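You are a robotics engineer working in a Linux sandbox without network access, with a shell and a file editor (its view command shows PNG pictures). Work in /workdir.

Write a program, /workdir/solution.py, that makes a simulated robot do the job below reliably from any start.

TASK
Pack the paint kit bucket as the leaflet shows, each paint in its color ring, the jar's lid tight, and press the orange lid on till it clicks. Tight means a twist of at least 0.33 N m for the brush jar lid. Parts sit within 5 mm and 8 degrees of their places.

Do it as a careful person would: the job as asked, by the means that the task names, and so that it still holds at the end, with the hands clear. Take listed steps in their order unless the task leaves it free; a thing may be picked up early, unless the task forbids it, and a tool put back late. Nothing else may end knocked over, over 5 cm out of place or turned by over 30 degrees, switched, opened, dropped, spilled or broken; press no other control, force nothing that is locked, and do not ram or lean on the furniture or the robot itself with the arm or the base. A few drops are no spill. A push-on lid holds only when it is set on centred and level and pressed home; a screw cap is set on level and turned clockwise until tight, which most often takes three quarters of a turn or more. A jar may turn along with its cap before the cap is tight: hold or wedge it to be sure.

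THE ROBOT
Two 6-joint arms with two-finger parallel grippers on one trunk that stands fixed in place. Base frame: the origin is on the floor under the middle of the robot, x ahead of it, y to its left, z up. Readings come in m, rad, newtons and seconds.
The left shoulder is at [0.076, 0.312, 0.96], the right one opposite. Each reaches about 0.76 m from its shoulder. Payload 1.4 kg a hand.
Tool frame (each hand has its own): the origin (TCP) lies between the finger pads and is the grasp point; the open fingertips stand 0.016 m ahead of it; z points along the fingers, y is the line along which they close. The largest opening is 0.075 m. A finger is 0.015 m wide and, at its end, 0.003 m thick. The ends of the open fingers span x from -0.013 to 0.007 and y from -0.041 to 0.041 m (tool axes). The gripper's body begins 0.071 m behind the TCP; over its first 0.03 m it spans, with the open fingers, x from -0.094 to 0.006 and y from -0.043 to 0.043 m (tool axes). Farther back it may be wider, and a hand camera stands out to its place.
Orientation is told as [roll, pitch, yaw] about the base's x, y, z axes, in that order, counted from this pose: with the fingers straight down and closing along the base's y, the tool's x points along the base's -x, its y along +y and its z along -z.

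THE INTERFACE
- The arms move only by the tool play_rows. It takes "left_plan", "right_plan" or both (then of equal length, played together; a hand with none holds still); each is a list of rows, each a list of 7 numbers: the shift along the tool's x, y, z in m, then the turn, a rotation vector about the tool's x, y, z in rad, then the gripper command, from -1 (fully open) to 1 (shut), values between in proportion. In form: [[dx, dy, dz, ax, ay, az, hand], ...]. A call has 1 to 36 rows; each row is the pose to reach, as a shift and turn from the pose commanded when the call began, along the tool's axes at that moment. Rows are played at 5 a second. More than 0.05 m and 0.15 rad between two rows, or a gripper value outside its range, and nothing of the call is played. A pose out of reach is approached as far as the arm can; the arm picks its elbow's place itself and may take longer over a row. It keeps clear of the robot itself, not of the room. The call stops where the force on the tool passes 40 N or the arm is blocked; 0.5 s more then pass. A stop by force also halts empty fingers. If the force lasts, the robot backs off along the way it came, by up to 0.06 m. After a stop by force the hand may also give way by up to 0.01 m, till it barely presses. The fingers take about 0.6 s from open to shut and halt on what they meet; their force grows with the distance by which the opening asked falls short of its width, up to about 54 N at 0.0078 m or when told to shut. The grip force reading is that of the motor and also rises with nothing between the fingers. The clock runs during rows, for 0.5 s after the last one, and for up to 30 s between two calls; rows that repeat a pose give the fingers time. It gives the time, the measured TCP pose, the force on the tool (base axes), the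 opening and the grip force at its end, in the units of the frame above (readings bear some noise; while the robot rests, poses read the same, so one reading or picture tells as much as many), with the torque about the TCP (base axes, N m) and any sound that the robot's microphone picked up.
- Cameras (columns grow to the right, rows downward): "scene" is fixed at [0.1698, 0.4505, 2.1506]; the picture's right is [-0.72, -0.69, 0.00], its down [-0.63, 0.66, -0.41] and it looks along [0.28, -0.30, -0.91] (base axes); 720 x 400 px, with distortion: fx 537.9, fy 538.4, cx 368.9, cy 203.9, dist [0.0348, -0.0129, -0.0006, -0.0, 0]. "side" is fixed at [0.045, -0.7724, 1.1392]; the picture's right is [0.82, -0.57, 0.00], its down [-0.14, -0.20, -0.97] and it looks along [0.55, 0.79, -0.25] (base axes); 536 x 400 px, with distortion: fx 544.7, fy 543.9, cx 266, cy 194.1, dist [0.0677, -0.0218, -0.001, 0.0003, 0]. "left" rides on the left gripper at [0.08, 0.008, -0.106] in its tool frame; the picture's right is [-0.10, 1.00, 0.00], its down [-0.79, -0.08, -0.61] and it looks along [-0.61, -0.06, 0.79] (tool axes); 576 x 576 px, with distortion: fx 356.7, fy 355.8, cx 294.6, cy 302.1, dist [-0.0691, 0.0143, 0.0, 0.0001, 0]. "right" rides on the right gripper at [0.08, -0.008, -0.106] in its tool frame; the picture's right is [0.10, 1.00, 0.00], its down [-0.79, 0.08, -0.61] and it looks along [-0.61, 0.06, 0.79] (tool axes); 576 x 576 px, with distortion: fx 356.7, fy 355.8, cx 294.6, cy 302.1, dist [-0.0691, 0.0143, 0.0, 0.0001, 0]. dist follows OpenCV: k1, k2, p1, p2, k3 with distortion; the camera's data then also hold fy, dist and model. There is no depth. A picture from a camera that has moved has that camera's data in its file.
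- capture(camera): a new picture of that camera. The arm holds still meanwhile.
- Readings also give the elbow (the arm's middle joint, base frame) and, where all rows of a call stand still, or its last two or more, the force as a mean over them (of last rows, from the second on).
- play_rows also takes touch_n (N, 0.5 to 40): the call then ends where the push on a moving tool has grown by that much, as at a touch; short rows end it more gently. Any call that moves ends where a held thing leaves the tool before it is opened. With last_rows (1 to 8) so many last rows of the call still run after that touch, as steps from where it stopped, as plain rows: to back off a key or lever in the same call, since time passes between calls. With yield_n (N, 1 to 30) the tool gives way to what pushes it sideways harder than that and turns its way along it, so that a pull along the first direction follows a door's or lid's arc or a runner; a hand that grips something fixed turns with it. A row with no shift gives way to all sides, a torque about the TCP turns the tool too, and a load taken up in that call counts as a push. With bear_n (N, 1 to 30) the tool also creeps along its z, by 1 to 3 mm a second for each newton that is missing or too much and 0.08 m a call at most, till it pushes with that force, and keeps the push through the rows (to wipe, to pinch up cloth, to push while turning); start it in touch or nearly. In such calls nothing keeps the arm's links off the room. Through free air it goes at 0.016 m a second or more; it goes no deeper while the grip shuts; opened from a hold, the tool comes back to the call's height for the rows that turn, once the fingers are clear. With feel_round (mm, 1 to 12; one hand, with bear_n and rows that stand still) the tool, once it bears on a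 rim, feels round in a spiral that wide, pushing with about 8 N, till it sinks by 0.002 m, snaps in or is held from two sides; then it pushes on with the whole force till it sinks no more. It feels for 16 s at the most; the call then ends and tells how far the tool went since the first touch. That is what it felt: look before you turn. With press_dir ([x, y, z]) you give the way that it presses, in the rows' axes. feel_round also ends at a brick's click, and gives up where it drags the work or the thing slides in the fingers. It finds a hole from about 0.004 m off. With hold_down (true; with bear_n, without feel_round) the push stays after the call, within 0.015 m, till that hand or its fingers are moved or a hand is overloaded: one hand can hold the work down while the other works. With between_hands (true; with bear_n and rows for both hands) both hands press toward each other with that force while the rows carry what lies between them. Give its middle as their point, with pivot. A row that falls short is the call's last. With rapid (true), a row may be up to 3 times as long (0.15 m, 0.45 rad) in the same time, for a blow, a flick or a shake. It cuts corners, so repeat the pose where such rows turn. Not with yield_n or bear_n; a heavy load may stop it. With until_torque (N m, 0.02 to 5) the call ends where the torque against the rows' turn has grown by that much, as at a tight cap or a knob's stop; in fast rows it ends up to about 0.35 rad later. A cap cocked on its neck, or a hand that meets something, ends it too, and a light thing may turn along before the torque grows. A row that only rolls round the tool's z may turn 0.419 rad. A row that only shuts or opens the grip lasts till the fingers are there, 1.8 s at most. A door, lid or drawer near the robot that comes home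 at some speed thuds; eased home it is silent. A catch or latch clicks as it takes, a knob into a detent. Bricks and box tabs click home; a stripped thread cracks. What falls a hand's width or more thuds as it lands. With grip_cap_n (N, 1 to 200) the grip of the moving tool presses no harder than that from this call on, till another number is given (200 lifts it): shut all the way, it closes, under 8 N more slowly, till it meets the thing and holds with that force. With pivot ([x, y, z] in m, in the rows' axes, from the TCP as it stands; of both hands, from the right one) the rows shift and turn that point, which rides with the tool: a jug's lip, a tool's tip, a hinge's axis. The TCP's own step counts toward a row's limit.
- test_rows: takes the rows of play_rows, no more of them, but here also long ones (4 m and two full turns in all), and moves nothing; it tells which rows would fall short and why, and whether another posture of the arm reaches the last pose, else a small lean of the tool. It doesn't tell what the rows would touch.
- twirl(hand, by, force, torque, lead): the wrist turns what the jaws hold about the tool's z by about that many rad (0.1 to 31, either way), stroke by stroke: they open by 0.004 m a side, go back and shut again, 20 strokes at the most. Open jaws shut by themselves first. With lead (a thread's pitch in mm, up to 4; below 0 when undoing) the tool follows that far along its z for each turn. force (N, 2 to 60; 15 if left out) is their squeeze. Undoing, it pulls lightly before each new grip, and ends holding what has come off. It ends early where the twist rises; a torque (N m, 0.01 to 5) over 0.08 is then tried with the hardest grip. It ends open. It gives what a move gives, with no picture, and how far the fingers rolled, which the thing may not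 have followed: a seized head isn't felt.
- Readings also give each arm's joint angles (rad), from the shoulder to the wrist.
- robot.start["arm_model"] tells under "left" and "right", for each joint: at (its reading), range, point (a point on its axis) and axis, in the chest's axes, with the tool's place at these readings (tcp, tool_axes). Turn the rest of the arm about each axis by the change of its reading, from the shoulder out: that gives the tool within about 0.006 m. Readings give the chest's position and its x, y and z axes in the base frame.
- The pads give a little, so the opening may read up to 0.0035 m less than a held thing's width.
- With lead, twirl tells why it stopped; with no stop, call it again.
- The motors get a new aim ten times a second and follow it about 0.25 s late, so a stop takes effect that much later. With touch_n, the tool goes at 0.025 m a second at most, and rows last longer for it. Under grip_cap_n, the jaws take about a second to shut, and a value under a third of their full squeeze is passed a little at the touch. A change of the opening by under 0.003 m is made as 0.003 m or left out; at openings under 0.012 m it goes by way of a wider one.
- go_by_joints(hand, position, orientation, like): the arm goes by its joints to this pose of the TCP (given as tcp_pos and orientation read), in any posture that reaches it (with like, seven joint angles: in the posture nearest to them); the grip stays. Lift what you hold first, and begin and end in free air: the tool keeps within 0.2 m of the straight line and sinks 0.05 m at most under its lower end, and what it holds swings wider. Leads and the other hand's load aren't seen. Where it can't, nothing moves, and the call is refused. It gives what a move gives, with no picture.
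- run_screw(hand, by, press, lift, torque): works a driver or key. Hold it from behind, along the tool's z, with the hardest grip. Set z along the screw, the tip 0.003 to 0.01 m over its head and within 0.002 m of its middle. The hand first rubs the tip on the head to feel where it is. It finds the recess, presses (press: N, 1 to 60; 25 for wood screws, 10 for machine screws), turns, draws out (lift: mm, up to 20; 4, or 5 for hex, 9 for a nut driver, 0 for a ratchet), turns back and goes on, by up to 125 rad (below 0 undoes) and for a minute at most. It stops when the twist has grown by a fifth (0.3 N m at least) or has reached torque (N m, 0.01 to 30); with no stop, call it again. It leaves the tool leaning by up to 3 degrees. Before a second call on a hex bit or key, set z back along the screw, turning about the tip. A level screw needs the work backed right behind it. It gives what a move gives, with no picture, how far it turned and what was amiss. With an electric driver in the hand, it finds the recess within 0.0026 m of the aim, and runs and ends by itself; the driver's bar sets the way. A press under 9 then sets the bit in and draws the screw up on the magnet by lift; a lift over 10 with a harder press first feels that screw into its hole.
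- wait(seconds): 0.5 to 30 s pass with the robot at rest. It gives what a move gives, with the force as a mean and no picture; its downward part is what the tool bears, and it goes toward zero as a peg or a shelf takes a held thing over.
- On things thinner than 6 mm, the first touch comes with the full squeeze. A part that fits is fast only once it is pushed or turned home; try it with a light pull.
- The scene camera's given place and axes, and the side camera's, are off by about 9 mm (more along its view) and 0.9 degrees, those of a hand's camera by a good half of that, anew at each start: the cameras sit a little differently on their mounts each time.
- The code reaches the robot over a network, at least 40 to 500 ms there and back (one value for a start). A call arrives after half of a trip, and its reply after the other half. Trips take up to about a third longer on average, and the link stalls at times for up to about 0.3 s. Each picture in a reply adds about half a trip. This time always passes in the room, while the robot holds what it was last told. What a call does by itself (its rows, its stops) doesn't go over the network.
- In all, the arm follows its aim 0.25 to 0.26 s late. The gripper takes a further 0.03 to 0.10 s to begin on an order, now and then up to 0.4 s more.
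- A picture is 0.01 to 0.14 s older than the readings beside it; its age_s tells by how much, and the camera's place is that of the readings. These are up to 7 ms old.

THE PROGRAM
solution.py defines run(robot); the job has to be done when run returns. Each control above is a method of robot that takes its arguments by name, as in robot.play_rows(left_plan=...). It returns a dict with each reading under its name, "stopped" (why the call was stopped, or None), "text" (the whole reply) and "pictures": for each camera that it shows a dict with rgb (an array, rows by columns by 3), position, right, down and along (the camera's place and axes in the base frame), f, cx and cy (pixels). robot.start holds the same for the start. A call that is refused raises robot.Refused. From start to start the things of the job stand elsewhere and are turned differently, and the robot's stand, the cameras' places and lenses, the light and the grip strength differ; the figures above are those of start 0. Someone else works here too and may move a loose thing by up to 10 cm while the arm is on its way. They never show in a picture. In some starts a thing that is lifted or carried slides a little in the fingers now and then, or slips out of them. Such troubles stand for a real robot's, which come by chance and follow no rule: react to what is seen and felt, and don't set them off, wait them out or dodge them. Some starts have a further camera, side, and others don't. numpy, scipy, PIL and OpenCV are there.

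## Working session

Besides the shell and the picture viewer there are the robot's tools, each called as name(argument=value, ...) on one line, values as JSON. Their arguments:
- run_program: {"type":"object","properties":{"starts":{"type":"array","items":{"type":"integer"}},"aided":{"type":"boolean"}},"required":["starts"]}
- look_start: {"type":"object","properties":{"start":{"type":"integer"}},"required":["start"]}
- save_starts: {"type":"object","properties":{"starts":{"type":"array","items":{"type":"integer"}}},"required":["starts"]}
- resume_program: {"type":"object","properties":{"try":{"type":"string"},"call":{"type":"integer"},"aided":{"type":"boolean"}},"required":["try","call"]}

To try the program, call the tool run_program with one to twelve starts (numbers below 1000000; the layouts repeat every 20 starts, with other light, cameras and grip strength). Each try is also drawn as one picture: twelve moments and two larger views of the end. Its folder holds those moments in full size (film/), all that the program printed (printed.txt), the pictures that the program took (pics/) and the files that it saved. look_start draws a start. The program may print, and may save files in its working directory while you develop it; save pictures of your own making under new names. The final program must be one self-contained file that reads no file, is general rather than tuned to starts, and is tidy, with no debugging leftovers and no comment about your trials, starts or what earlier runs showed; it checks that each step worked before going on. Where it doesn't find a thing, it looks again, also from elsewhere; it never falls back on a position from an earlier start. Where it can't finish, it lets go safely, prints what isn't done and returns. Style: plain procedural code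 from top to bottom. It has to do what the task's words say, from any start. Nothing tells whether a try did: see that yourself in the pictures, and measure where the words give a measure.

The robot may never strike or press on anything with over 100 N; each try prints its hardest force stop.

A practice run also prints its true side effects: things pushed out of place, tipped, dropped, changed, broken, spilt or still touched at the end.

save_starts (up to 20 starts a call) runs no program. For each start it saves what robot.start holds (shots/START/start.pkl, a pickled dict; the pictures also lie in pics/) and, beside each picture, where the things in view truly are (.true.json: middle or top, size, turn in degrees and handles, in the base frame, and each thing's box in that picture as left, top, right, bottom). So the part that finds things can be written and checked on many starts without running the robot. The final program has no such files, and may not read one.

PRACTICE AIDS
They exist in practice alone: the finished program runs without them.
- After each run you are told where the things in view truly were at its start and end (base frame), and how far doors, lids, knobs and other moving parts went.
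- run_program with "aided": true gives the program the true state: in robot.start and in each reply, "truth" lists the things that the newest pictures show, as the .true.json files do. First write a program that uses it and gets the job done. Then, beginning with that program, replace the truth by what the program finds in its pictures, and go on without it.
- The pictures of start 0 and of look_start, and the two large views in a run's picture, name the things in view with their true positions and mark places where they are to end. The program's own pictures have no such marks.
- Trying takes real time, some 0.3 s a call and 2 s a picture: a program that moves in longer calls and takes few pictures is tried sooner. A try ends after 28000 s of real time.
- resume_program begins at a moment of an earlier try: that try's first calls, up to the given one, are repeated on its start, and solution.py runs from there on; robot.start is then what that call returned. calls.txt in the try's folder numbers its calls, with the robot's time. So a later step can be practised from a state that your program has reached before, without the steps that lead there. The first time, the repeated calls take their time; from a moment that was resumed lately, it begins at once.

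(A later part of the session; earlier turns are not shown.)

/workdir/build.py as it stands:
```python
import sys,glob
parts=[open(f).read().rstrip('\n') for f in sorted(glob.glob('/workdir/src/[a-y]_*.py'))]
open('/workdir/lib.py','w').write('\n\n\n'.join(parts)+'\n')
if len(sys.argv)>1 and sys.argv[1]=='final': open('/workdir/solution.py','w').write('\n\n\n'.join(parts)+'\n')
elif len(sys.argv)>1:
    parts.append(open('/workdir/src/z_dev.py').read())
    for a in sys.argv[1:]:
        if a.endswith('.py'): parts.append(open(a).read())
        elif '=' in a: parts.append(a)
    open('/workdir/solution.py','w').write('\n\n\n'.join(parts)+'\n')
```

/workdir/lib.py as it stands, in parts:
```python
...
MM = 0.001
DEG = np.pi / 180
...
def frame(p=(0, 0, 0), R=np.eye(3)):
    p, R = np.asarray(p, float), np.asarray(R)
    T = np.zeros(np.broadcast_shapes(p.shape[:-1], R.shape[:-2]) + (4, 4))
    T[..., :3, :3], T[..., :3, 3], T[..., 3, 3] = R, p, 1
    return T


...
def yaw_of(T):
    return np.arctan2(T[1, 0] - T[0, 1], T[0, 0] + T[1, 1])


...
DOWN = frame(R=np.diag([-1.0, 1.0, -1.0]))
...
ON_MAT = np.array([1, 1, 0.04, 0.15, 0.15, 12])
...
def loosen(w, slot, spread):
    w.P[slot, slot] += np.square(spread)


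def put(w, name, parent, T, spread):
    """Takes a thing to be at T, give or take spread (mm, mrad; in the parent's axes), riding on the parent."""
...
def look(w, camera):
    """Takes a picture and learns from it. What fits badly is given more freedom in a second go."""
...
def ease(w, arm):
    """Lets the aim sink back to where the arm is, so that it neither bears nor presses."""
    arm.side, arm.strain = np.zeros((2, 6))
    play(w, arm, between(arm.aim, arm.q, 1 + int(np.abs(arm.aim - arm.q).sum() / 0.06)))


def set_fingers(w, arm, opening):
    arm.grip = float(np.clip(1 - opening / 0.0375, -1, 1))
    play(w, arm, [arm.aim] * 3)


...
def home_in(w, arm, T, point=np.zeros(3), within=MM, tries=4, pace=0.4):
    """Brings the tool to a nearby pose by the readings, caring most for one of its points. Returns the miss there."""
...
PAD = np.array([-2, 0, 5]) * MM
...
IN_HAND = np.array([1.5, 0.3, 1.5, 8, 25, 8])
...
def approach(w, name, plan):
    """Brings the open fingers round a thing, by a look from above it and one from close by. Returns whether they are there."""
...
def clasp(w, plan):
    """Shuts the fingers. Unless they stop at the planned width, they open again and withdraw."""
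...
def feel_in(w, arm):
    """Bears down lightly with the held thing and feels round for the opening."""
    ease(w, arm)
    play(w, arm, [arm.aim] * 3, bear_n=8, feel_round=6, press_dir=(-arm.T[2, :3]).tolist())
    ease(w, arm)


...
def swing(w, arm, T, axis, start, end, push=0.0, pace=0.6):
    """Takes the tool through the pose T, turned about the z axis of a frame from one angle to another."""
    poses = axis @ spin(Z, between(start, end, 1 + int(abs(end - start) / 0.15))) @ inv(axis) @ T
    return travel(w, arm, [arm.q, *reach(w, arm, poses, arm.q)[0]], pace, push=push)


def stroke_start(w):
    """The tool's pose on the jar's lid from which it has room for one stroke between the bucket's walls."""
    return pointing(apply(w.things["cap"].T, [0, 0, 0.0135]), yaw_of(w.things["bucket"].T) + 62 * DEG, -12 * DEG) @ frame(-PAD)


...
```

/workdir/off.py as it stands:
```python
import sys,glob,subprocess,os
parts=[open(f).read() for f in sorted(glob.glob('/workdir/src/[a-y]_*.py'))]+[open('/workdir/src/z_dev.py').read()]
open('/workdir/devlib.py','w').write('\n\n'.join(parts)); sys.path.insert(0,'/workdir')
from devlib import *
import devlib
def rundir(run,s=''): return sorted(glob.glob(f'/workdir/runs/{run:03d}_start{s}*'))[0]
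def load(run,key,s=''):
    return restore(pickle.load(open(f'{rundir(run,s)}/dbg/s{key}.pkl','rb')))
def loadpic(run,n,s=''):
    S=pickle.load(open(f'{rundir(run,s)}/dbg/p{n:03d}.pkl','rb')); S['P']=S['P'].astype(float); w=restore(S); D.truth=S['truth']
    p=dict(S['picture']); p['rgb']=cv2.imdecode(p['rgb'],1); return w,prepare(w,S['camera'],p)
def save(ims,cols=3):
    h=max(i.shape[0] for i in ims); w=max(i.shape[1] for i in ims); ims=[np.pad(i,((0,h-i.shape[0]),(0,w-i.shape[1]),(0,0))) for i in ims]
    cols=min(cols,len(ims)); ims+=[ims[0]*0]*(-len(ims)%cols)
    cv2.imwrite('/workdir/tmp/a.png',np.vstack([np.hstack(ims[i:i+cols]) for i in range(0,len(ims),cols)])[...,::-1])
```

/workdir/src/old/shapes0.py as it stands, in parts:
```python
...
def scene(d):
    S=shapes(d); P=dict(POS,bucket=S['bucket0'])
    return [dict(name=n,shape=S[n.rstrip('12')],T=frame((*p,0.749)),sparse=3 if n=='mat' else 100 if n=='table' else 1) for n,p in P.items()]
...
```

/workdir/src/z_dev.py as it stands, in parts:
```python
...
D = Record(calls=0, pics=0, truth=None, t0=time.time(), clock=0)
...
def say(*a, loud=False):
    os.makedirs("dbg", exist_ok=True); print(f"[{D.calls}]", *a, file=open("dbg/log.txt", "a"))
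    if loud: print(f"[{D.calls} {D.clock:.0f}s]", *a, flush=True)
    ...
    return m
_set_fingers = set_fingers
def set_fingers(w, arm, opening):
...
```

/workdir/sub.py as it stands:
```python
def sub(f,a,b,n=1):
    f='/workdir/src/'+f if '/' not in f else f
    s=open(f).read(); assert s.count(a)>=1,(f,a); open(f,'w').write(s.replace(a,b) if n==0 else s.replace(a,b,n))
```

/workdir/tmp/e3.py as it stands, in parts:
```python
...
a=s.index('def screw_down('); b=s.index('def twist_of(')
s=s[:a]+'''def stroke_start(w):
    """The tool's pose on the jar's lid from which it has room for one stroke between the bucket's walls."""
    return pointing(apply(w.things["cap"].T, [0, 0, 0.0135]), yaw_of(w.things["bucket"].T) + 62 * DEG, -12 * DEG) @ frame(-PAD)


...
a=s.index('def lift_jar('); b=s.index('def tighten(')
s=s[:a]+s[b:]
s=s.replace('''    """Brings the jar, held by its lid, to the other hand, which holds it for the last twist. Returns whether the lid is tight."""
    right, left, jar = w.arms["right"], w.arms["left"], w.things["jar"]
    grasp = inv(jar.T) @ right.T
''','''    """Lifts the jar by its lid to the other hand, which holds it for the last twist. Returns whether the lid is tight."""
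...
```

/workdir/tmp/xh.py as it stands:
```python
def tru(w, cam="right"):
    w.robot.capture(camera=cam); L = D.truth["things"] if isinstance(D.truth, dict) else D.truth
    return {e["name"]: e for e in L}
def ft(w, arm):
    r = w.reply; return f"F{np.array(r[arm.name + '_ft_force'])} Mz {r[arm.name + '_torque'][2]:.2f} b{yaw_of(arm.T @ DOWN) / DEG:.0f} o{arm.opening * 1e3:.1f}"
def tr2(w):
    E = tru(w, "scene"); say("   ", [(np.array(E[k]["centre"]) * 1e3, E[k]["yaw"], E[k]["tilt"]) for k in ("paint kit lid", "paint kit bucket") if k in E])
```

View /workdir/runs/028_start0/film.png

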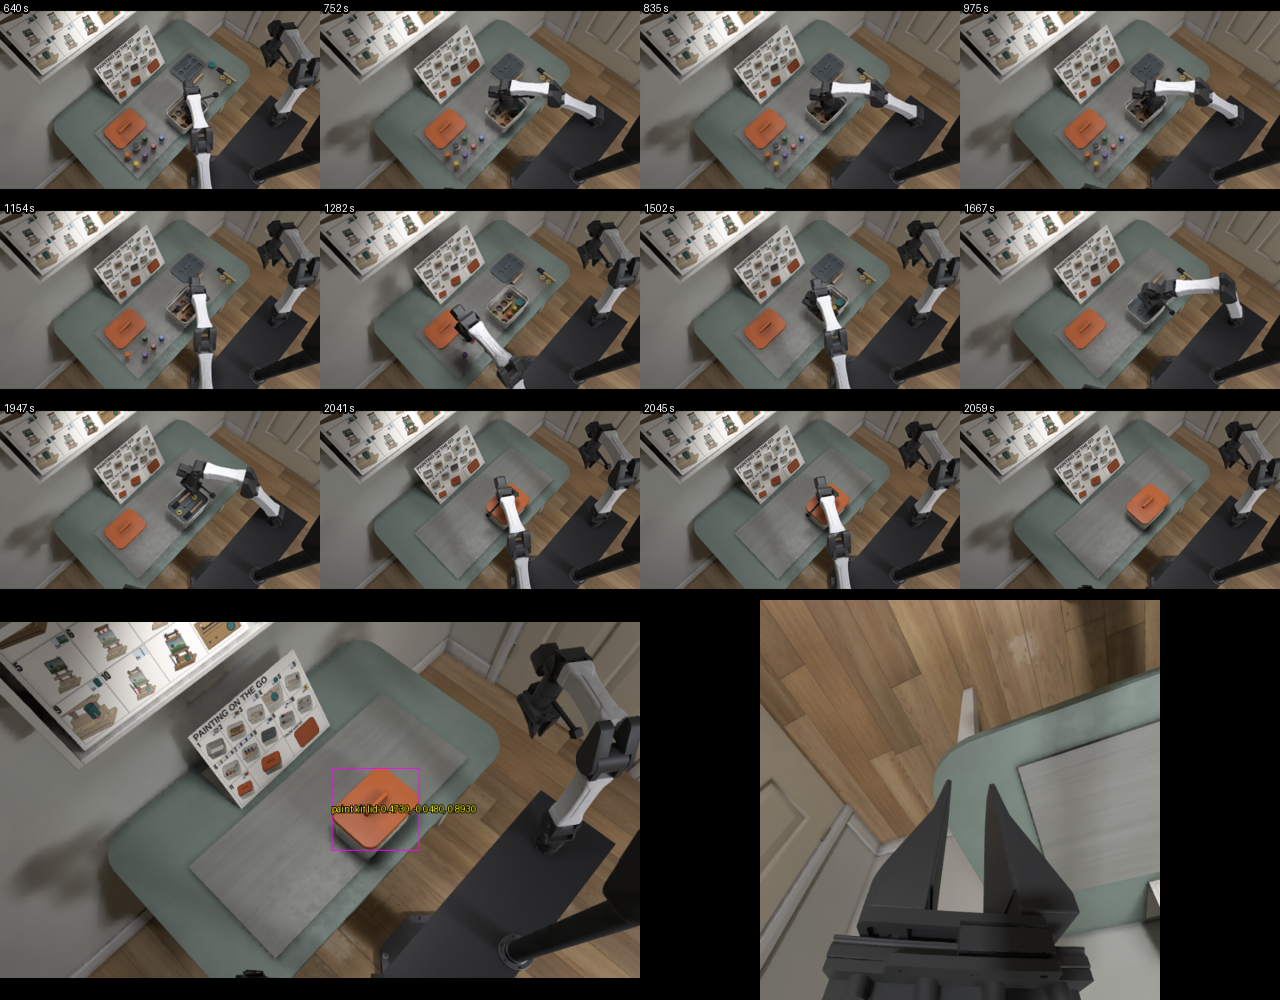

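```bash
cd /workdir
./lg 28 | grep -B1 -E "lower|feel moved|STEP" | grep -vE "^--|feel_round|set_down" | sed -E 's/low:[^|]*//; s/aside //; s/look [0-9]+ //' | cut -c1-150 | head -120
```

```text
[353] == STEP 16 pack cap real 0
[370] r all 0.74 | cap 0.57/46 err [1.6 1.2 -0.4] rel tilt 0.9/1
[371] lower False [0. 0.] from [0.5 0.8 15.6] to [-2. -1.1 7.8] drop 0 Fz 1.4->10.8
[377] r all 0.76 | cap 0.60/48 err [0.9 1.4 -0.7] rel tilt 0.7/2
[381] feel moved [6.6 3. -2.4]
[382] lower True [0. 0.] from [1.1 0.2 14.3] to [5.1 1.1 -3.6] drop 0 Fz -1.7->14.0
[528] r all 0.67 | cap 0.40/47 err [1. 1. 0.2] rel tilt 0.5/5
[529] lower False [0. 0.] from [0.3 0.4 27.8] to [-0.5 -2.1 20.3] drop 12 Fz -0.1->6.2
[545] feel moved [-2.6 -1.4 -12. ]
[545] lower True [0. 0.] from [0.2 0.2 29.4] to [3.6 0.2 8. ] drop 12 Fz -1.7->1.0
[549] == STEP 17 pack varnish real 404
[581] l all 0.55 | varnish 0.51/43 err [-2.5 4. 1.7] rel tilt 0.9/0
[586] lower False [0. 0.] from [-0.9 3.8 26.8] to [8.4 -7. 23.9] drop 0 Fz -1.0->5.8
[592] l all 0.56 | varnish 0.51/47 err [5.3 -11.9 -5.7] rel tilt 0.4/6
[596] feel moved [-5.2 -4.4 -31.4]
[598] ! play_rows {} stopped in row 4 (left hand): the arm was blocked (hand on something outside); the commanded pose is now the measured one
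[598] lower True [0. 0.] from [0.3 0. 29.1] to [28.7 -40.3 9.4] drop 0 Fz -3.1->3.8
[602] == STEP 18 pack yellow real 524
[621] l all 0.62 | yellow 0.51/86 err [-0.7 -0.7 -0.1] rel tilt 4.3/4
[626] lower False [0. 0.] from [-1.7 -2. 25.9] to [2.8 -5.4 23.6] drop 6 Fz -2.8->-0.2
[644] feel moved [-1. 0.2 -23.3]
[644] lower True [0. 0.] from [8.5 -5.3 37.7] to [0.4 -1. -0.6] drop 6 Fz -0.2->0.3
[648] == STEP 19 pack orange real 596
[690] l all 0.67 | orange 0.39/84 err [-0.2 -1.1 -0.3] rel tilt 0.1/1
[695] lower True [0. 0.] from [-0.6 -4.9 38.1] to [-0. 0.1 10.3] drop 12 Fz -2.3->0.3
[699] == STEP 20 pack red real 662
[728] l all 0.77 | red 0.36/11 err [1.6 0.2 -0.5] rel tilt 0.2/1
[734] lower True [0. 0.] from [-3.1 -0.6 26.3] to [1.1 -0.8 10.2] drop 12 Fz -0.1->1.0
[738] == STEP 21 pack purple real 714
[770] l all 0.61 | purple 0.46/52 err [1.5 -1.4 -0.1] rel tilt 0.3/1
[775] lower False [0. 0.] from [-7.5 -1.5 28.2] to [8.5 -5.2 23.2] drop 12 Fz -1.4->2.5
[782] l all 0.61 | purple 0.53/55 err [1.4 -1.4 0.2] rel tilt 0.3/1
[783] lower True [0. 0.] from [-0. 0.4 29.2] to [1. -0.5 12.9] drop 12 Fz -1.0->0.1
[787] == STEP 22 pack blue real 781
[815] l all 0.67 | blue 0.63/27 err [1.2 -0.9 1.6] rel tilt 0.3/1
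[821] lower True [0. 0.] from [-2.9 -1.8 25.9] to [-1.5 1.1 5.1] drop 6 Fz -0.6->0.6
[825] == STEP 23 pack green real 834
[868] l all 0.56 | green 0.42/83 err [2.2 -0.7 -0.4] rel tilt 0.9/0
[873] lower False [0. 0.] from [-1.2 -3.4 30. ] to [2.9 -0.1 20. ] drop 12 Fz -0.5->0.2
[883] l all 0.57 | green 0.43/83 err [2.8 -0.6 -0.4] rel tilt 0.5/0
[885] lower True [0. 0.] from [0.1 0.1 28.5] to [1.5 -0.9 11.2] drop 12 Fz -2.1->0.4
[889] == STEP 24 pack tray real 911
[910] r all 0.65 | tray 0.76/306 err [1. -2.6 -1.6] tilt 0.1/0
[911] lower False [0. 0.] from [-0.8 0.2 41.4] to [-1.3 3.1 32.4] drop 0 Fz 0.3->7.1
[934] r all 0.63 | tray 0.75/279 err [1.4 -2.7 -2.4] tilt 0.3/0
[935] lower False [0. 0.] from [-0.1 0.4 41.5] to [-0.5 0.6 32.6] drop 0 Fz -3.5->2.9
[950] r all 0.65 | tray 0.75/280 err [1.2 -2.6 -1.9] tilt 0.2/0
[952] lower True [0. 0.] from [-0.3 0.5 41.9] to [0.2 -0.7 0.2] drop 0 Fz 0.4->2.1
[956] == STEP 25 pack brush 1 real 1035
[974] r all 0.80 | brush 1 0.93/42 err [-0.2 0.6 -0. ] rel tilt 0.3/1
[975] lower True [0. 0.] from [0.8 0.4 15. ] to [-1.7 0.3 0.3] drop 0 Fz 0.7->6.8
[979] == STEP 26 pack brush 2 real 1078
[1015] r all 0.74 | brush 2 0.89/46 err [-0.5 3. -0.9] rel tilt 0.2/1
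[1016] lower False [0. 0.] from [-0.6 -0.4 12.1] to [0.2 -1.2 5.1] drop 0 Fz 0.2->4.5
[1026] r all 0.75 | brush 2 0.87/46 err [-0.4 1.8 -1. ] rel tilt 0.4/1
[1030] feel moved [0.4 0.8 -8.6]
[1030] lower True [0. 0.] from [0.5 -0.6 14. ] to [0.7 0.5 -3.2] drop 0 Fz 1.9->15.0
[1034] == STEP 27 pack dauber 1 real 1207
[1056] r all 0.66 | dauber 1 0.17/40 err [0.2 1.6 -1.8] rel tilt 0.3/1
[1057] lower False [0. 0.] from [0.4 -0.5 16. ] to [2.8 2.1 5.9] drop 0 Fz 0.9->1.5
[1075] r all 0.72 | dauber 1 0.15/40 err [0.1 0.8 -1.4] rel tilt 1.0/1
[1080] lower True [0. 0.] from [-2.4 -1.7 7.9] to [1.2 0.9 -0.2] drop 0 Fz 0.6->1.0
[1084] == STEP 28 pack dauber 2 real 1309
[1118] r all 0.66 | dauber 2 0.02/48 err [0.6 -0. 0.2] rel tilt 0.6/0
[1120] lower True [0. 0.] from [0.3 0.9 14.2] to [3.2 2.3 -0.1] drop 0 Fz 0.8->4.5
[1124] == STEP 29 pack lid real 1374
[1174] l all 0.91 | lid 0.89/97 err [-0.2 -2.6 -2.3] rel tilt 0.8/1
[1179] lower True [0. 0.] from [2. -0.1 16.8] to [-0.8 -2.5 1.3] drop 0 Fz -2.2->2.3
```

```bash
cd /workdir && ./lg 28 | sed -n '/STEP 17/,/STEP 20/p' | sed -E 's/low:[^|]*//' | cut -c1-130 | grep -v feel_round; sed -n '570,600p' runs/028_start0/calls.txt | cut -c1-100 | head -5; head -3 runs/028_start0/calls.txt | cut -c1-200
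```

```text
[549] == STEP 17 pack varnish real 404
[549] take varnish at [525.7 315.9 -0.2] left merit 4.8 lean 37 bearing 3
[553] look 124 l all 0.69 | varnish 0.62/58 err [2.3 -0.7 -2.2] tilt 0.0/0
[559] look 125 l all 0.58 | varnish 0.49/37 err [2.1 -0.8 -1.9] tilt 0.0/0
[561] shut 30.7
[561] take -> True
[561] set varnish w 30.7 on caddy [506.3 -117.4 7.5]
[564] look 126 l all 0.92 | varnish 0.91/46 err [-0.8 3.5 1.1] rel tilt 6.5/7
[566] look 127 l all 0.73 | varnish 0.79/38 err [-1.6 3.7 1. ] rel tilt 1.6/2
[571] look 128 l all 0.57 | varnish 0.51/43 err [-1.9 3.3 1.4] rel tilt 0.9/1
[576] look 129 l all 0.58 | varnish 0.54/48 err [-1.9 3.9 1.6] rel tilt 0.7/1
[581] look 130 l all 0.55 | varnish 0.51/43 err [-2.5 4. 1.7] rel tilt 0.9/0
[586] lower False aside [0. 0.] from [-0.9 3.8 26.8] to [8.4 -7. 23.9] drop 0 Fz -1.0->5.8
[589] look 131 l all 0.55 | varnish 0.55/55 err [4.1 -11.9 -7.3] rel tilt 3.6/3
[592] look 132 l all 0.56 | varnish 0.51/47 err [5.3 -11.9 -5.7] rel tilt 0.4/6
[596] feel moved [-5.2 -4.4 -31.4]
[598] ! play_rows {} stopped in row 4 (left hand): the arm was blocked (hand on something outside); the commanded pose is now the 
[598] lower True aside [0. 0.] from [0.3 0. 29.1] to [28.7 -40.3 9.4] drop 0 Fz -3.1->3.8
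[602] look 133 l all 0.22 | varnish 0.00/0 err [-8. -5.1 0.2] rel tilt 0.3/0
[602] set_down -> False
[602] == STEP 18 pack yellow real 524
[602] take yellow at [455. 384.8 -0. ] left merit 4.8 lean 22 bearing -3
[606] look 134 l all 0.79 | yellow 0.73/98 err [3.1 1.3 -2.9] tilt 0.0/0
[610] look 135 l all 0.76 | yellow 0.62/99 err [3. 1.4 -2.9] tilt 0.0/0
[612] shut 24.8
[612] take -> True
[612] set yellow w 24.8 on caddy [432.3 -68.3 8.1]
[616] look 136 l all 0.68 | yellow 0.77/71 err [-0.1 -1. -1.3] rel tilt 10.0/9
[618] look 137 l all 0.59 | yellow 0.49/87 err [-0.6 -0.9 0.1] rel tilt 4.3/4
[619] look 138 l all 0.61 | yellow 0.52/87 err [-0.6 -0.8 0. ] rel tilt 4.3/4
[620] look 139 l all 0.61 | yellow 0.51/86 err [-0.6 -0.8 -0. ] rel tilt 4.3/4
[621] look 140 l all 0.62 | yellow 0.51/86 err [-0.7 -0.7 -0.1] rel tilt 4.3/4
[626] lower False aside [0. 0.] from [-1.7 -2. 25.9] to [2.8 -5.4 23.6] drop 6 Fz -2.8->-0.2
[629] look 141 l all 0.60 | yellow 0.41/88 err [0.3 -0.6 0.1] rel tilt 2.3/2
[634] look 142 l all 0.62 | yellow 0.43/79 err [0.1 -1. -0.3] rel tilt 1.4/2
[639] look 143 l all 0.64 | yellow 0.56/88 err [-0.1 -1. 0. ] rel tilt 2.5/2
[640] look 144 l all 0.64 | yellow 0.58/88 err [-0.1 -1. -0. ] rel tilt 2.5/2
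[644] feel moved [-1. 0.2 -23.3]
[644] lower True aside [0. 0.] from [8.5 -5.3 37.7] to [0.4 -1. -0.6] drop 6 Fz -0.2->0.3
[648] look 145 l all 0.62 | yellow 0.50/76 err [-0.9 -1.4 -1.4] rel tilt 1.7/0
[648] set_down -> True
[648] == STEP 19 pack orange real 596
[648] take orange at [526.6 384.4 -0.1] left merit 4.9 lean 15 bearing -3
[652] look 146 l all 0.72 | orange 0.71/97 err [4.5 0.9 -3.9] tilt 0.0/0
[658] look 147 l all 0.62 | orange 0.60/99 err [4.5 1. -3.9] tilt 0.0/0
[663] look 148 l all 0.62 | orange 0.58/99 err [4.5 1. -3.9] tilt 0.0/0
[668] look 149 l all 0.62 | orange 0.64/99 err [4.6 1. -4. ] tilt 0.0/0
[670] shut 24.4
[670] take -> True
[670] set orange w 24.4 on caddy [434.4 -29.5 7.1]
[673] look 150 l all 0.78 | orange 0.70/80 err [1.4 1.2 1.7] rel tilt 9.1/8
[675] look 151 l all 0.69 | orange 0.45/85 err [-0.4 0.4 -0.2] rel tilt 2.4/2
[680] look 152 l all 0.67 | orange 0.35/84 err [-0. -0.3 -0.4] rel tilt 0.3/1
[685] look 153 l all 0.66 | orange 0.35/84 err [-0.2 -0.3 0. ] rel tilt 0.1/1
[690] look 154 l all 0.67 | orange 0.39/84 err [-0.2 -1.1 -0.3] rel tilt 0.1/1
[695] lower True aside [0. 0.] from [-0.6 -4.9 38.1] to [-0. 0.1 10.3] drop 12 Fz -2.3->0.3
[699] look 155 l all 0.68 | orange 0.38/79 err [0.5 -1.3 -1.3] rel tilt 1.3/0
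[699] set_down -> False
[699] == STEP 20 pack red real 662
570 1039.8 s play_rows
571 1040.0 s capture
572 1042.7 s play_rows
573 1044.3 s play_rows
574 1045.8 s play_rows
1 3.9 s play_rows
2 4.0 s capture
3 25.6 s play_rows
```

```bash
cd /workdir && python - <<'E'
import sys; sys.path.insert(0,'/workdir')
from sub import sub
sub('src/z_dev.py','''_set_fingers = set_fingers''','''_play = play
def play(w, arm, aims, **o):
    a0, q0, T0 = arm.aim.copy(), arm.q.copy(), arm.T; r = _play(w, arm, aims, **o); os.makedirs("dbg", exist_ok=True)
    pickle.dump(dict(call=D.calls, hand=arm.name, a0=a0, q0=q0, T0=T0, aims=np.array(aims), q=arm.q, aim=arm.aim, side=arm.side, T=arm.T, holds=arm.holds, o=o,
                     reply={k: v for k, v in w.reply.items() if k not in ("pictures", "truth")}), open("dbg/trace.pkl", "ab"))
    return r
_set_fingers = set_fingers''')
E
cat > tr.py <<'E'
import sys,glob,pickle,numpy as np
np.set_printoptions(suppress=True,linewidth=220)
def trace(run,s=''):
    f=open(sorted(glob.glob(f'/workdir/runs/{int(run):03d}_start{s}*'))[0]+'/dbg/trace.pkl','rb'); L=[]
    while True:
        try: L.append(pickle.load(f))
        except EOFError: return L
if __name__=='__main__':
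    I=lambda v:' '.join(f'{x:4.0f}' for x in v)
    for t in trace(sys.argv[1],sys.argv[4] if len(sys.argv)>4 else ''):
        if int(sys.argv[2])<=t['call']<=int(sys.argv[3]):
            h=t['hand']; print(t['call'],h[0],f"{len(t['aims']):2d}",'dq',I((t['q']-t['q0'])*1e3),'|lag',I((t['aims'][-1]-t['q'])*1e3),'|dT',I((t['T'][:3,3]-t['T0'][:3,3])*1e3),'|F',I(t['reply'][h+'_ft_force']),'|q',' '.join(f'{x:.2f}' for x in t['q']))
E
python build.py dev VERB=2 STOP=20 "RESUME=('028_start0',17)" tmp/xh.py; python - <<'E'
import sys; sys.path.insert(0,'/workdir')
from off import *
for n in (126,127,128,130,131,132,133,136,137,141,143,145,151,153,154):
    w,pic=loadpic(28,n); a=w.arms['left']; print(n,np.round(a.q,2).tolist(), np.round((a.aim-a.q)*1e3).tolist(), f"{np.arccos(-a.T[2,2])/DEG:.0f}/{yaw_of(a.T@DOWN)/DEG:.0f}", w.things['bucket'].T[:2,3]*1e3)
print(np.round(a.limits,2).tolist())
for n in range(94,124,2):
    w,pic=loadpic(28,n); print(n,D.calls,w.things['bucket'].T[:2,3]*1e3,end='; ')
E
```

```text
126 [0.69, 0.86, 0.74, 0.85, 1.32, -0.3] [-8.0, 40.0, -38.0, 13.0, -24.0, -6.0] 44/-64 [473.6 -48.8]
127 [0.68, 1.11, 0.6, 0.81, 1.3, -0.3] [-8.0, 23.0, 13.0, -25.0, -15.0, -3.0] 39/-63 [474.1 -48.1]
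128 [0.68, 1.15, 0.61, 0.8, 1.3, -0.3] [-11.0, -25.0, 7.0, -13.0, 3.0, -5.0] 38/-63 [473.9 -48.2]
130 [0.68, 1.14, 0.64, 0.78, 1.31, -0.3] [-14.0, 23.0, -1.0, -10.0, -4.0, -4.0] 37/-63 [474.  -48.3]
131 [0.69, 1.14, 0.65, 0.73, 1.3, -0.3] [-3.0, -5.0, 3.0, -10.0, -0.0, -0.0] 40/-64 [474.  -48.3]
132 [0.65, 0.9, 1.1, 0.46, 1.25, -0.29] [-13.0, -28.0, -20.0, 2.0, -21.0, 19.0] 44/-63 [473.8 -48.3]
133 [0.66, 0.78, 1.68, -0.47, 1.21, -0.28] [1.0, -36.0, -14.0, 14.0, 3.0, -2.0] 69/-70 [473.8 -48.3]
136 [0.71, 0.83, 0.64, 1.39, 1.18, -1.12] [-1.0, 12.0, -9.0, -3.0, -0.0, -13.0] 27/-110 [474.  -48.2]
137 [0.72, 1.02, 0.73, 1.18, 1.21, -1.02] [2.0, -11.0, 7.0, -12.0, 2.0, 5.0] 24/-104 [474.5 -48.5]
141 [0.73, 1.11, 0.61, 1.23, 1.22, -1.02] [-1.0, 17.0, -17.0, 17.0, 1.0, -1.0] 22/-104 [474.5 -48.8]
143 [0.72, 1.16, 0.46, 1.33, 1.22, -1.02] [-6.0, -21.0, -30.0, 5.0, 2.0, -8.0] 23/-104 [474.4 -49. ]
145 [0.72, 1.01, 0.72, 1.19, 1.21, -1.01] [-1.0, -23.0, 12.0, -8.0, -8.0, 3.0] 24/-104 [474.3 -49.2]
151 [0.71, 1.0, 0.73, 1.3, 1.33, -1.07] [4.0, 9.0, -2.0, -4.0, 9.0, 7.0] 15/-105 [472.9 -50.4]
153 [0.71, 1.02, 0.75, 1.3, 1.32, -1.08] [3.0, 24.0, 3.0, 13.0, -13.0, -9.0] 14/-105 [472.7 -50.7]
154 [0.71, 1.01, 0.77, 1.29, 1.32, -1.08] [4.0, -31.0, -32.0, 2.0, 12.0, 9.0] 15/-105 [472.6 -50.7]
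[[-2.58, 3.02], [-1.54, 2.06], [0.42, 3.05], [-1.54, 1.54], [0.03, 3.11], [-2.06, 2.06]]
94 357 [452.8 -25. ]; 96 363 [452.9 -24.8]; 98 370 [452.2 -25.7]; 100 377 [452.1 -25.9]; 102 390 [452.1 -26.1]; 104 400 [452.3 -26.3]; 106 416 [455.9 -28. ]; 108 430 [460.2 -32.5]; 110 448 [463.5 -36. ]; 112 467 [469.2 -41.5]; 114 483 [474.3 -43.9]; 116 501 [478.7 -48.9]; 118 524 [479.  -49.1]; 120 532 [478.8 -49.1]; 122 541 [478.8 -49.3]; 
```

```bash
cd /workdir && grep feel_round runs/028_start0/dbg/log.txt | cut -c1-260; python m.py 28 130 131 132 133 141 156
```

```text
[544]   ! play_rows {'bear_n': 8, 'feel_round': 6} stopped in row 3 (right hand): it sank and bears again, or is held from two sides; the commanded pose is now the measured one
[643]   ! play_rows {'bear_n': 8, 'feel_round': 6} stopped in row 3 (left hand): it sank and bears again, or is held from two sides; the commanded pose is now the measured one
```

View /workdir/tmp/a.png

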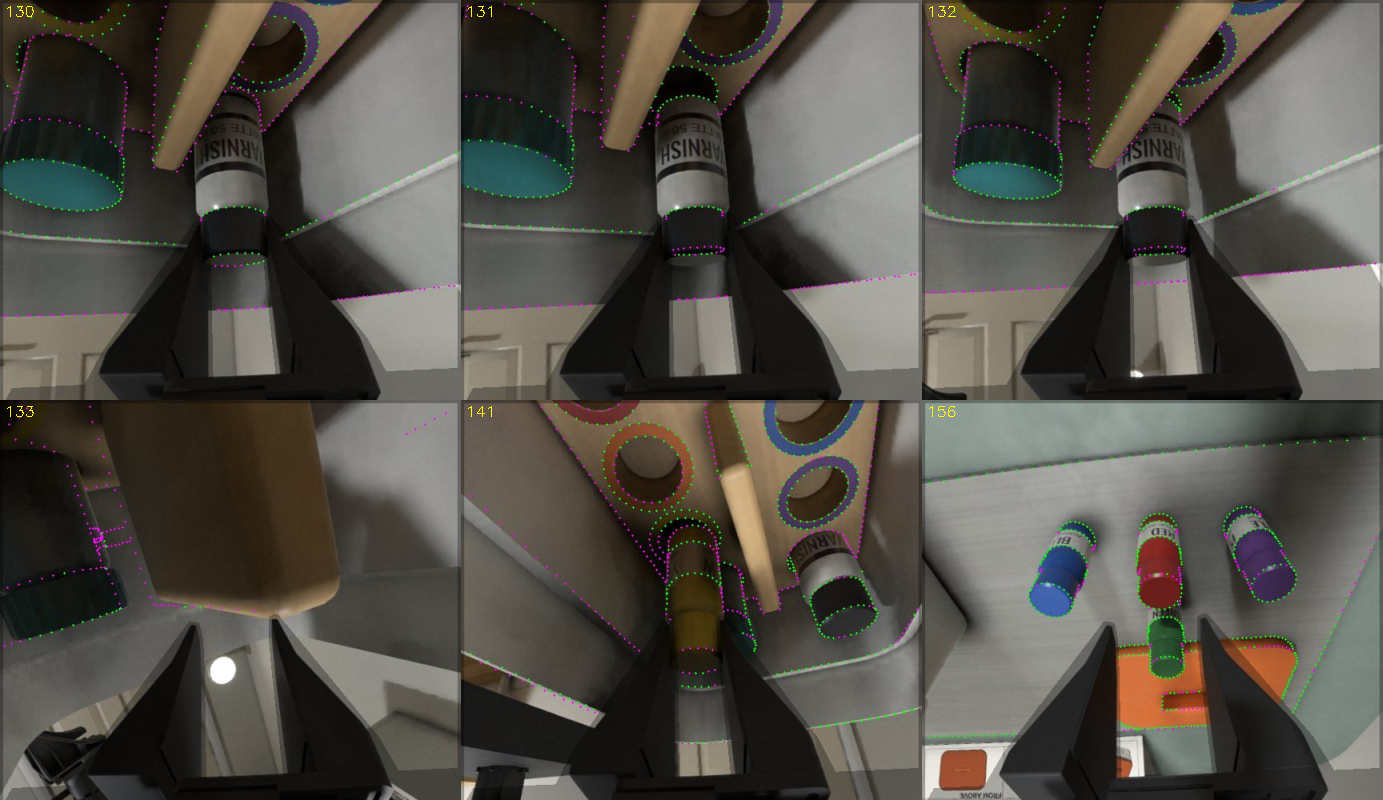

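```bash
cd /workdir && cat > tmp/x3.py <<'E'
def rel(w):
    E = tru(w, "right"); c, j, b = E.get("brush jar lid"), E.get("brush jar"), E.get("paint caddy")
    return " ".join(f"{n} {np.array(e['centre']) * 1e3} y{e['yaw']} t{e['tilt']}" for n, e in (("cap", c), ("jar", j), ("cad", b)) if e)
def screw_down(w):
    arm, cap, stroke = w.arms["right"], w.things["cap"], 26 * DEG
    plan = Record(arm=arm, tool=stroke_start(w), width=0.045, opening=0.051)
    approach(w, "cap", plan); clasp(w, plan)
    for _ in range(5):
        tool, axis = stroke_start(w), frame(cap.T[:3, 3]); say("clasped", rel(w))
        swing(w, arm, tool, axis, 0, -stroke, push=13); say("turned ", rel(w), ft(w, arm))
        ease(w, arm)
        set_fingers(w, arm, plan.opening); say("opened ", rel(w))
        swing(w, arm, tool, axis, -stroke, -4 * DEG)
        loosen(w, w.things["bucket"].slot, 1.5 * MM * ON_MAT)
        look(w, arm.name)
        m = home_in(w, arm, stroke_start(w), PAD, 1.5 * MM); say("homed  ", rel(w), m[:3] * 1e3)
        clasp(w, plan)
    put(w, "cap", "right", cap.T, IN_HAND); arm.holds = "cap"
    for k in range(3):
        feel_in(w, arm); say(rel(w))
    raise RuntimeError("done")
E
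python build.py dev VERB=1 "RESUME=('015_start0',16)" tmp/xh.py tmp/x3.py
```

```text
(no output)
```

resume_program(try="015_start0", call=353, aided=true)

```text
start 0: the program ran to its end; ended at 828 s after 95 calls; force stops 1, the hardest at 40 N; side effects: kit jar lid is still touched; picture: runs/029_start0/film.png
truly, at the start (base frame, m): paint caddy middle [0.505, -0.29, 0.791], turned -90.0 degrees; travel paint middle [0.455, 0.253, 0.79], turned -16.0 degrees; travel paint middle [0.525, 0.385, 0.79], turned 95.0 degrees; travel paint middle [0.455, 0.385, 0.79], turned -90.0 degrees; travel paint middle [0.525, 0.253, 0.79], turned 169.0 degrees; travel paint middle [0.455, 0.187, 0.79], turned 21.0 degrees; travel paint middle [0.455, 0.319, 0.79], turned -53.0 degrees; varnish bottle middle [0.525, 0.319, 0.79], turned -10.0 degrees; brush jar middle [0.525, 0.187, 0.787], turned -90.0 degrees; brush tray middle [0.68, -0.295, 0.766], turned -90.0 degrees; short foam brush middle [0.445, -0.01, 0.757], turned -90.0 degrees; sponge dauber middle [0.45, -0.14, 0.764], turned -90.0 degrees; short foam brush middle [0.5, -0.01, 0.757], turned -90.0 degrees; sponge dauber middle [0.515, -0.14, 0.764], turned -90.0 degrees; brush jar lid middle [0.455, 0.13, 0.757], turned -90.0 degrees; paint kit lid middle [0.665, 0.285, 0.768], turned -90.0 degrees
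truly, at the end (base frame, m): paint caddy middle [0.522, 0.042, 0.795], turned -82.0 degrees; travel paint middle [0.455, 0.253, 0.79], turned -16.0 degrees; travel paint middle [0.525, 0.385, 0.79], turned 95.0 degrees; travel paint middle [0.455, 0.385, 0.79], turned -90.0 degrees; travel paint middle [0.525, 0.253, 0.79], turned 169.0 degrees; travel paint middle [0.455, 0.187, 0.79], turned 21.0 degrees; travel paint middle [0.455, 0.319, 0.79], turned -53.0 degrees; varnish bottle middle [0.525, 0.319, 0.79], turned -10.0 degrees; brush jar middle [0.496, -0.029, 0.795], turned -95.0 degrees; brush tray middle [0.68, -0.295, 0.766], turned -90.0 degrees; short foam brush middle [0.574, -0.252, 0.757], turned -89.0 degrees; sponge dauber middle [0.412, -0.395, 0.764], turned -90.0 degrees; short foam brush middle [0.452, -0.43, 0.757], turned -178.0 degrees; sponge dauber middle [0.458, -0.395, 0.764], turned -40.0 degrees; brush jar lid middle [0.279, -0.488, 0.983], turned 90.0 degrees; paint kit lid middle [0.665, 0.285, 0.768], turned -90.0 degrees
rror(f"no way was found to bring the {name} to its place")
RuntimeError: no way was found to bring the cap to its place

[448 828s] END real 262
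```

```bash
cd /workdir && ./lg 29 | sed -E 's/low:[^|]*//' | cut -c1-170 | head -60; python - <<'E'
from tr import *
L=trace(29)
for t in L:
    if t['o']: print(t['call'],[l for l in t['reply']['text'].split('\n') if not l.startswith(('left_','right_','chest','time'))][:3])
E
```

```text
[353] == STEP 16 pack cap real 1
[353] take cap at [564.9 -426.8 -0.1] right merit 4.9 lean 10 bearing 90
[357] look 94 r all 0.77 | cap 0.78/65 err [-5.1 -4.9 1.9] tilt 0.0/0
[361] look 95 r all 0.69 | cap 0.68/68 err [-5.2 -5. 1.9] tilt 0.0/0
[365] look 96 r all 0.70 | cap 0.58/69 err [-5.2 -5. 1.8] tilt 0.0/0
[366] shut 43.9
[366] take -> True
[366] set cap w 43.9 on jar [415.1 -90.8 73.9]
[370] look 97 r all 0.76 | cap 0.67/45 err [1.4 0.6 1.1] rel tilt 4.9/7
[372] look 98 r all 0.72 | cap 0.56/45 err [1.4 1. 0. ] rel tilt 1.0/1
[377] look 99 r all 0.75 | cap 0.60/47 err [1.7 1.1 -1. ] rel tilt 0.2/2
[382] look 100 r all 0.75 | cap 0.62/48 err [1.8 1.4 -1.3] rel tilt 0.6/1
[386] look 101 r all 0.75 | cap 0.58/48 err [1.3 2. -1.3] rel tilt 0.7/2
[391] lower False aside [0. 0.] from [-0.3 -0.4 16.4] to [-0.9 -1. 6.6] drop 0 Fz -1.8->7.0
[394] look 102 r all 0.75 | cap 0.56/48 err [1.1 1.8 -0.6] rel tilt 0.6/1
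[399] look 103 r all 0.76 | cap 0.60/48 err [1.7 1.9 -0.8] rel tilt 0.2/2
[402] look 104 r all 0.74 | cap 0.58/48 err [1.4 1.6 -1.3] rel tilt 0.5/2
[406] feel moved [5.7 5.7 -0.3]
[406] lower False aside [0. 0.] from [0.5 0.5 14.7] to [5.5 4.3 6.9] drop 0 Fz -1.7->7.2
[409] look 105 r all 0.62 | cap 0.58/48 err [5.9 2.2 3.2] rel tilt 3.1/2
[414] look 106 r all 0.78 | cap 0.62/48 err [2. 1.6 0.1] rel tilt 0.1/1
[419] look 107 r all 0.76 | cap 0.58/48 err [1.5 0.1 0.2] rel tilt 1.3/2
[424] look 108 r all 0.76 | cap 0.56/48 err [1.1 0.9 -0.1] rel tilt 1.4/2
[432] feel moved [10.3 12.8 -0.9]
[432] lower False aside [3. 0.] from [-2.3 -1.6 14.1] to [12.1 11.3 7.6] drop 0 Fz 0.0->6.8
[435] look 109 r all 0.04 | cap 0.29/48 err [79.4 64.3 -2.4] rel tilt 14.9/16
[436] ! play_rows {} stopped in row 4 (right hand): the force on the tool passed its limit at 40 N (the readings are from after the stop); the commanded pose is now the m
[437] set_down -> False
[437] hunt bucket
[442] look 110 l all 0.29 | cap 0.00/0 err [77.1 60.6 2.3] rel tilt 8.4/7
[442] locate -> []
[444] look 111 l all 0.77 | cap 0.00/0 err [-2.9 -1.8 1.8] tilt 8.4/7
[444] locate -> []
[446] look 112 l all 0.34 | cap 0.00/0 err [76.4 60.5 2.2] rel tilt 8.3/7
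[446] locate -> []
[448] look 113 s all 0.53 | cap 0.72/29 err [75. 61.1 2.8] rel tilt 8.5/6
[448] locate -> ['bucket']
[448] hunt -> None
[448] ):
 File "solution.py", line 1843, in run
 say(f"== STEP {i} {action.__name__[:4]} {name} real {time.time() - D.t0:.0f}"); action(w, name)
 ~~~~~~^^^^^^^^^
 File "solution.py", line 1715, in pack
 close_jar(w)
 ~~~~~~~~~^^^
 File "solution.py", line 1609, in close_jar
 carry(w, "cap", seat_for)
 ~~~~~^^^^^^^^^^^^^^^^^^^^
 File "solution.py", line 1506, in carry
 seat = stopover(w, name, goal, things, things)
 File "solution.py", line 1485, in stopover
 raise RuntimeError(f"no way was found to bring the {name} to its place")
RuntimeError: no way was found to bring the cap to its place

[448] END real 262
405 ["right joints allow a turn about the tool's z of: [2.269, -1.92]", 'the right tool went since the first touch: [0.0045, 0.0051, 0.0007]']
431 ["right joints allow a turn about the tool's z of: [2.269, -1.92]", 'the right tool went since the first touch: [0.0008, 0.0037, 0.0004]']
```

```bash
cd /workdir && python tr.py 29 402 410; echo; python tr.py 29 424 437; python tr.py 29 372 391
```

```text
403 r  6 dq    5    5   24  -27    9   11 |lag    2   32   22  -31   10    5 |dT   -1   -1   -8 |F    2    1    7 |q 0.57 0.88 1.11 1.23 1.56 -0.14
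404 r  2 dq   -0   -2   -2    8    1   -1 |lag    0    2    2   -8   -1    1 |dT   -1   -1    1 |F    0   -0    4 |q 0.57 0.88 1.11 1.23 1.56 -0.15
405 r  3 dq   10   47  -75   32   24   15 |lag  -10  -44   77  -40  -25  -14 |dT    6    5   -2 |F   -1   -0    8 |q 0.58 0.93 1.03 1.27 1.59 -0.13
406 r  4 dq    4   31  -51   40    1    1 |lag   -4  -31   51  -40   -1   -1 |dT    0    2    0 |F   -5   -4    7 |q 0.58 0.96 0.98 1.31 1.59 -0.13
407 r  3 dq    1   27  -46   25    8    0 |lag   -1  -27   46  -25   -8   -0 |dT    3    1   -1 |F   -5   -4    9 |q 0.58 0.99 0.93 1.33 1.60 -0.13
408 r  4 dq   -0    4  -18    4    5    1 |lag   -1  -59   32    3  -12   -1 |dT    3    1    2 |F   -4   -3    3 |q 0.58 0.99 0.91 1.33 1.60 -0.13
410 r  5 dq  -20  -87  174 -130  -49  -18 |lag   -8  -80   49   24  -21  -12 |dT   -7   -3   -8 |F    0    2    2 |q 0.56 0.90 1.09 1.20 1.55 -0.15

425 r  4 dq    0  -17   38  -12   -3  -13 |lag  -12 -100   23   56  -10  -15 |dT   -5   -3   -2 |F    4    3    1 |q 0.56 0.87 1.11 1.23 1.56 -0.16
426 r  4 dq   -0   -6    2   -0   -3   12 |lag  -12  -96   -8   78   -6   -0 |dT   -0    1    2 |F    2    2   -1 |q 0.56 0.86 1.11 1.23 1.55 -0.15
427 r  4 dq    0   28  -38   23   -0  -10 |lag  -13  -68   25   58   -6  -17 |dT    2    1   -2 |F   -5   -2   -1 |q 0.56 0.89 1.08 1.25 1.55 -0.16
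428 r  4 dq   -1  -24   40  -19    7    6 |lag  -12 -108   30   48   14    1 |dT   -4   -3   -0 |F    5    4    0 |q 0.56 0.86 1.12 1.23 1.56 -0.15
429 r  6 dq   -5   18   -8  -16   -3   -9 |lag  -11  -47   45   19   -6  -14 |dT    5    1   -6 |F   -2    0    6 |q 0.56 0.88 1.11 1.22 1.56 -0.16
430 r  3 dq    5   29  -42   32   -1   -0 |lag   -5  -29   42  -32    1    0 |dT    1    0   -2 |F   -4   -3    8 |q 0.56 0.91 1.07 1.25 1.55 -0.16
431 r  3 dq   10   49  -84   60    7   10 |lag  -15  -78  127  -93   -6  -10 |dT    1    4    1 |F   -4   -4    6 |q 0.57 0.96 0.98 1.31 1.56 -0.15
432 r  6 dq    6   88 -162   86    1    3 |lag   -6  -88  162  -86   -1   -3 |dT    8    8    0 |F   -7   -6    7 |q 0.58 1.05 0.82 1.40 1.56 -0.15
433 r  6 dq    7   93 -255  -57    1    3 |lag   -7  -93  255   57   -1   -3 |dT   49   35    5 |F  -10   -8   10 |q 0.58 1.14 0.56 1.34 1.56 -0.14
434 r  4 dq    2   35  -77  -34    8    2 |lag  -10 -100  303  113  -10   -5 |dT   17   11    0 |F   -9   -8   12 |q 0.59 1.17 0.49 1.31 1.57 -0.14
436 r 10 dq    0   60  -82   14   19    0 |lag   -0  -60   82  -14  -19   -0 |dT    7    1   -9 |F  -22  -15    4 |q 0.59 1.23 0.41 1.32 1.59 -0.14
437 r  8 dq    3 -228  141  -62    3    5 |lag    6   55  -55   64   12    6 |dT    3    4   75 |F    2    1    1 |q 0.59 1.01 0.55 1.26 1.59 -0.14
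373 r  4 dq   -4  -15   22  -10  -10    7 |lag   -8  -34   14  -11   -9    8 |dT   -2   -1    0 |F    4    3   -0 |q 0.56 0.87 1.10 1.24 1.56 -0.14
374 r  4 dq   -1  -13   17  -18    7   -4 |lag   -7  -28    4   -3   11  -13 |dT    1   -0    1 |F    3    2   -0 |q 0.56 0.86 1.11 1.22 1.56 -0.15
375 r  4 dq   11    1   -0   -1   -8   -1 |lag    3   24  -26   20   -8  -13 |dT   -1    2   -0 |F   -5   -3   -0 |q 0.58 0.86 1.11 1.22 1.56 -0.15
376 r  4 dq  -13    7  -17   16    4   -3 |lag   -7   20  -14    9   16  -10 |dT    2   -2    2 |F   -5   -2    0 |q 0.56 0.87 1.10 1.24 1.56 -0.15
378 r  4 dq   10    4   15   -9    1    8 |lag    6   16    4   -3   17    7 |dT   -3   -0   -4 |F    2    0    1 |q 0.57 0.87 1.11 1.23 1.56 -0.14
379 r  4 dq    2  -12   -6    7    7   -8 |lag    4  -28  -21   13   12  -10 |dT    1    0    5 |F    0   -0   -2 |q 0.57 0.86 1.10 1.24 1.57 -0.15
380 r  4 dq  -10    6   -9   -5   -8   10 |lag   -8   22  -13   -3  -11    6 |dT    2    1    0 |F   -4   -2    0 |q 0.56 0.87 1.10 1.23 1.56 -0.14
381 r  4 dq    8    6   13   10   -4  -10 |lag    6   19    6   11   -8  -11 |dT   -5   -2   -4 |F    2    1    1 |q 0.57 0.87 1.11 1.24 1.56 -0.15
383 r  4 dq    2   -1  -19    1    4    8 |lag    4   20  -15   11   16    5 |dT    3    3    3 |F   -4   -3   -0 |q 0.57 0.87 1.09 1.24 1.56 -0.14
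384 r  4 dq   -8    0    2    1    2   -7 |lag  -10   24  -16   13   14  -14 |dT   -0   -1   -0 |F   -5   -1    0 |q 0.57 0.87 1.09 1.24 1.56 -0.15
385 r  4 dq   -0    2   -1    1    2    4 |lag  -10   27  -17   14   12    6 |dT   -0   -0   -0 |F   -1   -1    0 |q 0.57 0.87 1.09 1.24 1.56 -0.15
387 r  4 dq   -2    1    1    2   -4    1 |lag   -9   29  -20   19  -13    5 |dT   -0   -1   -1 |F   -3   -2    0 |q 0.56 0.87 1.09 1.25 1.56 -0.15
388 r  4 dq    6    3   -3    3   -9   -9 |lag    6   29  -20   21   -7  -10 |dT   -1    1   -0 |F   -3   -2    0 |q 0.57 0.88 1.09 1.25 1.55 -0.15
389 r  4 dq    2    5    2    2   10    9 |lag    5   24  -23   22   15    8 |dT   -1   -1   -2 |F   -4   -1   -1 |q 0.57 0.88 1.09 1.25 1.56 -0.14
390 r  4 dq   -7   -9   -5    5    2   -4 |lag  -10  -21  -22   18   13  -11 |dT    1   -0    4 |F    2    1   -2 |q 0.56 0.87 1.09 1.26 1.56 -0.15
391 r  6 dq   -1   13   24  -30   -4    3 |lag   -8   33   20  -29   -6    7 |dT   -1   -1  -10 |F    2    2    7 |q 0.56 0.88 1.11 1.23 1.56 -0.15
```

```bash
cd /workdir
./lg 28 | grep -E "look.*(dauber 1|green|purple) 0" | sed -E 's/low:[^|]*//' | cut -c1-90 | awk 'NR%2==0' | head -20; python - <<'E'
import json,glob
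f=glob.glob('/workdir/shots/0/pics/*scene.true.json')[0]; J=json.load(open(f)); J=J['things'] if isinstance(J,dict) else J
print({e['name']:e['size'] for e in J})
E
python m.py 28 126 150 230 160 170 175 crop=160,60,440,340 k=1.6
```

```text
[746] look 165 l all 0.80 | purple 0.82/99 err [2.9 0.7 -3.7] tilt 0.0/0
[753] look 167 l all 0.81 | purple 0.79/76 err [2.1 -0.5 1.6] rel tilt 8.8/7
[760] look 169 l all 0.60 | purple 0.45/55 err [1.5 -1.6 0.2] rel tilt 0.3/1
[770] look 171 l all 0.61 | purple 0.46/52 err [1.5 -1.4 -0.1] rel tilt 0.3/1
[782] look 173 l all 0.61 | purple 0.53/55 err [1.4 -1.4 0.2] rel tilt 0.3/1
[829] look 183 l all 0.77 | green 0.83/95 err [4.2 -0.7 -4.3] tilt 0.1/0
[837] look 185 l all 0.76 | green 0.78/99 err [4.5 -0.7 -4.3] tilt 0.1/0
[851] look 187 l all 0.72 | green 0.75/83 err [2.7 -0.3 0.9] rel tilt 9.4/8
[858] look 189 l all 0.57 | green 0.42/81 err [2.7 0.2 -0.2] rel tilt 0.3/1
[868] look 191 l all 0.56 | green 0.42/83 err [2.2 -0.7 -0.4] rel tilt 0.9/0
[881] look 193 l all 0.54 | green 0.45/86 err [2.7 -0. 0.3] rel tilt 0.7/1
[889] look 195 l all 0.58 | green 0.55/78 err [3.6 -0.4 -2.8] rel tilt 0.1/0
[1041] look 231 r all 0.71 | dauber 1 0.65/71 err [-3.4 -2.8 -1. ] tilt 0.0/0
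[1051] look 233 r all 0.63 | dauber 1 0.15/40 err [0.6 1.5 -0.8] rel tilt 0.4/0
[1060] look 235 r all 0.68 | dauber 1 0.10/29 err [0.1 1.1 -1.8] rel tilt 0.5/1
[1070] look 237 r all 0.68 | dauber 1 0.15/40 err [0.1 0.8 -1.2] rel tilt 1.1/1
[1084] look 239 r all 0.74 | dauber 1 0.78/49 err [0.6 1.1 -1.2] rel tilt 1.1/0
{'paint caddy': [0.192, 0.132, 0.084], 'travel paint': [0.03, 0.03, 0.082], 'varnish bottle': [0.036, 0.036, 0.082], 'brush jar': [0.042, 0.042, 0.076], 'brush tray': [0.209, 0.149, 0.034], 'short foam brush': [0.15, 0.026, 0.016], 'sponge dauber': [0.032, 0.032, 0.03], 'brush jar lid': [0.045, 0.045, 0.016], 'paint kit lid': [0.228, 0.168, 0.039]}
```

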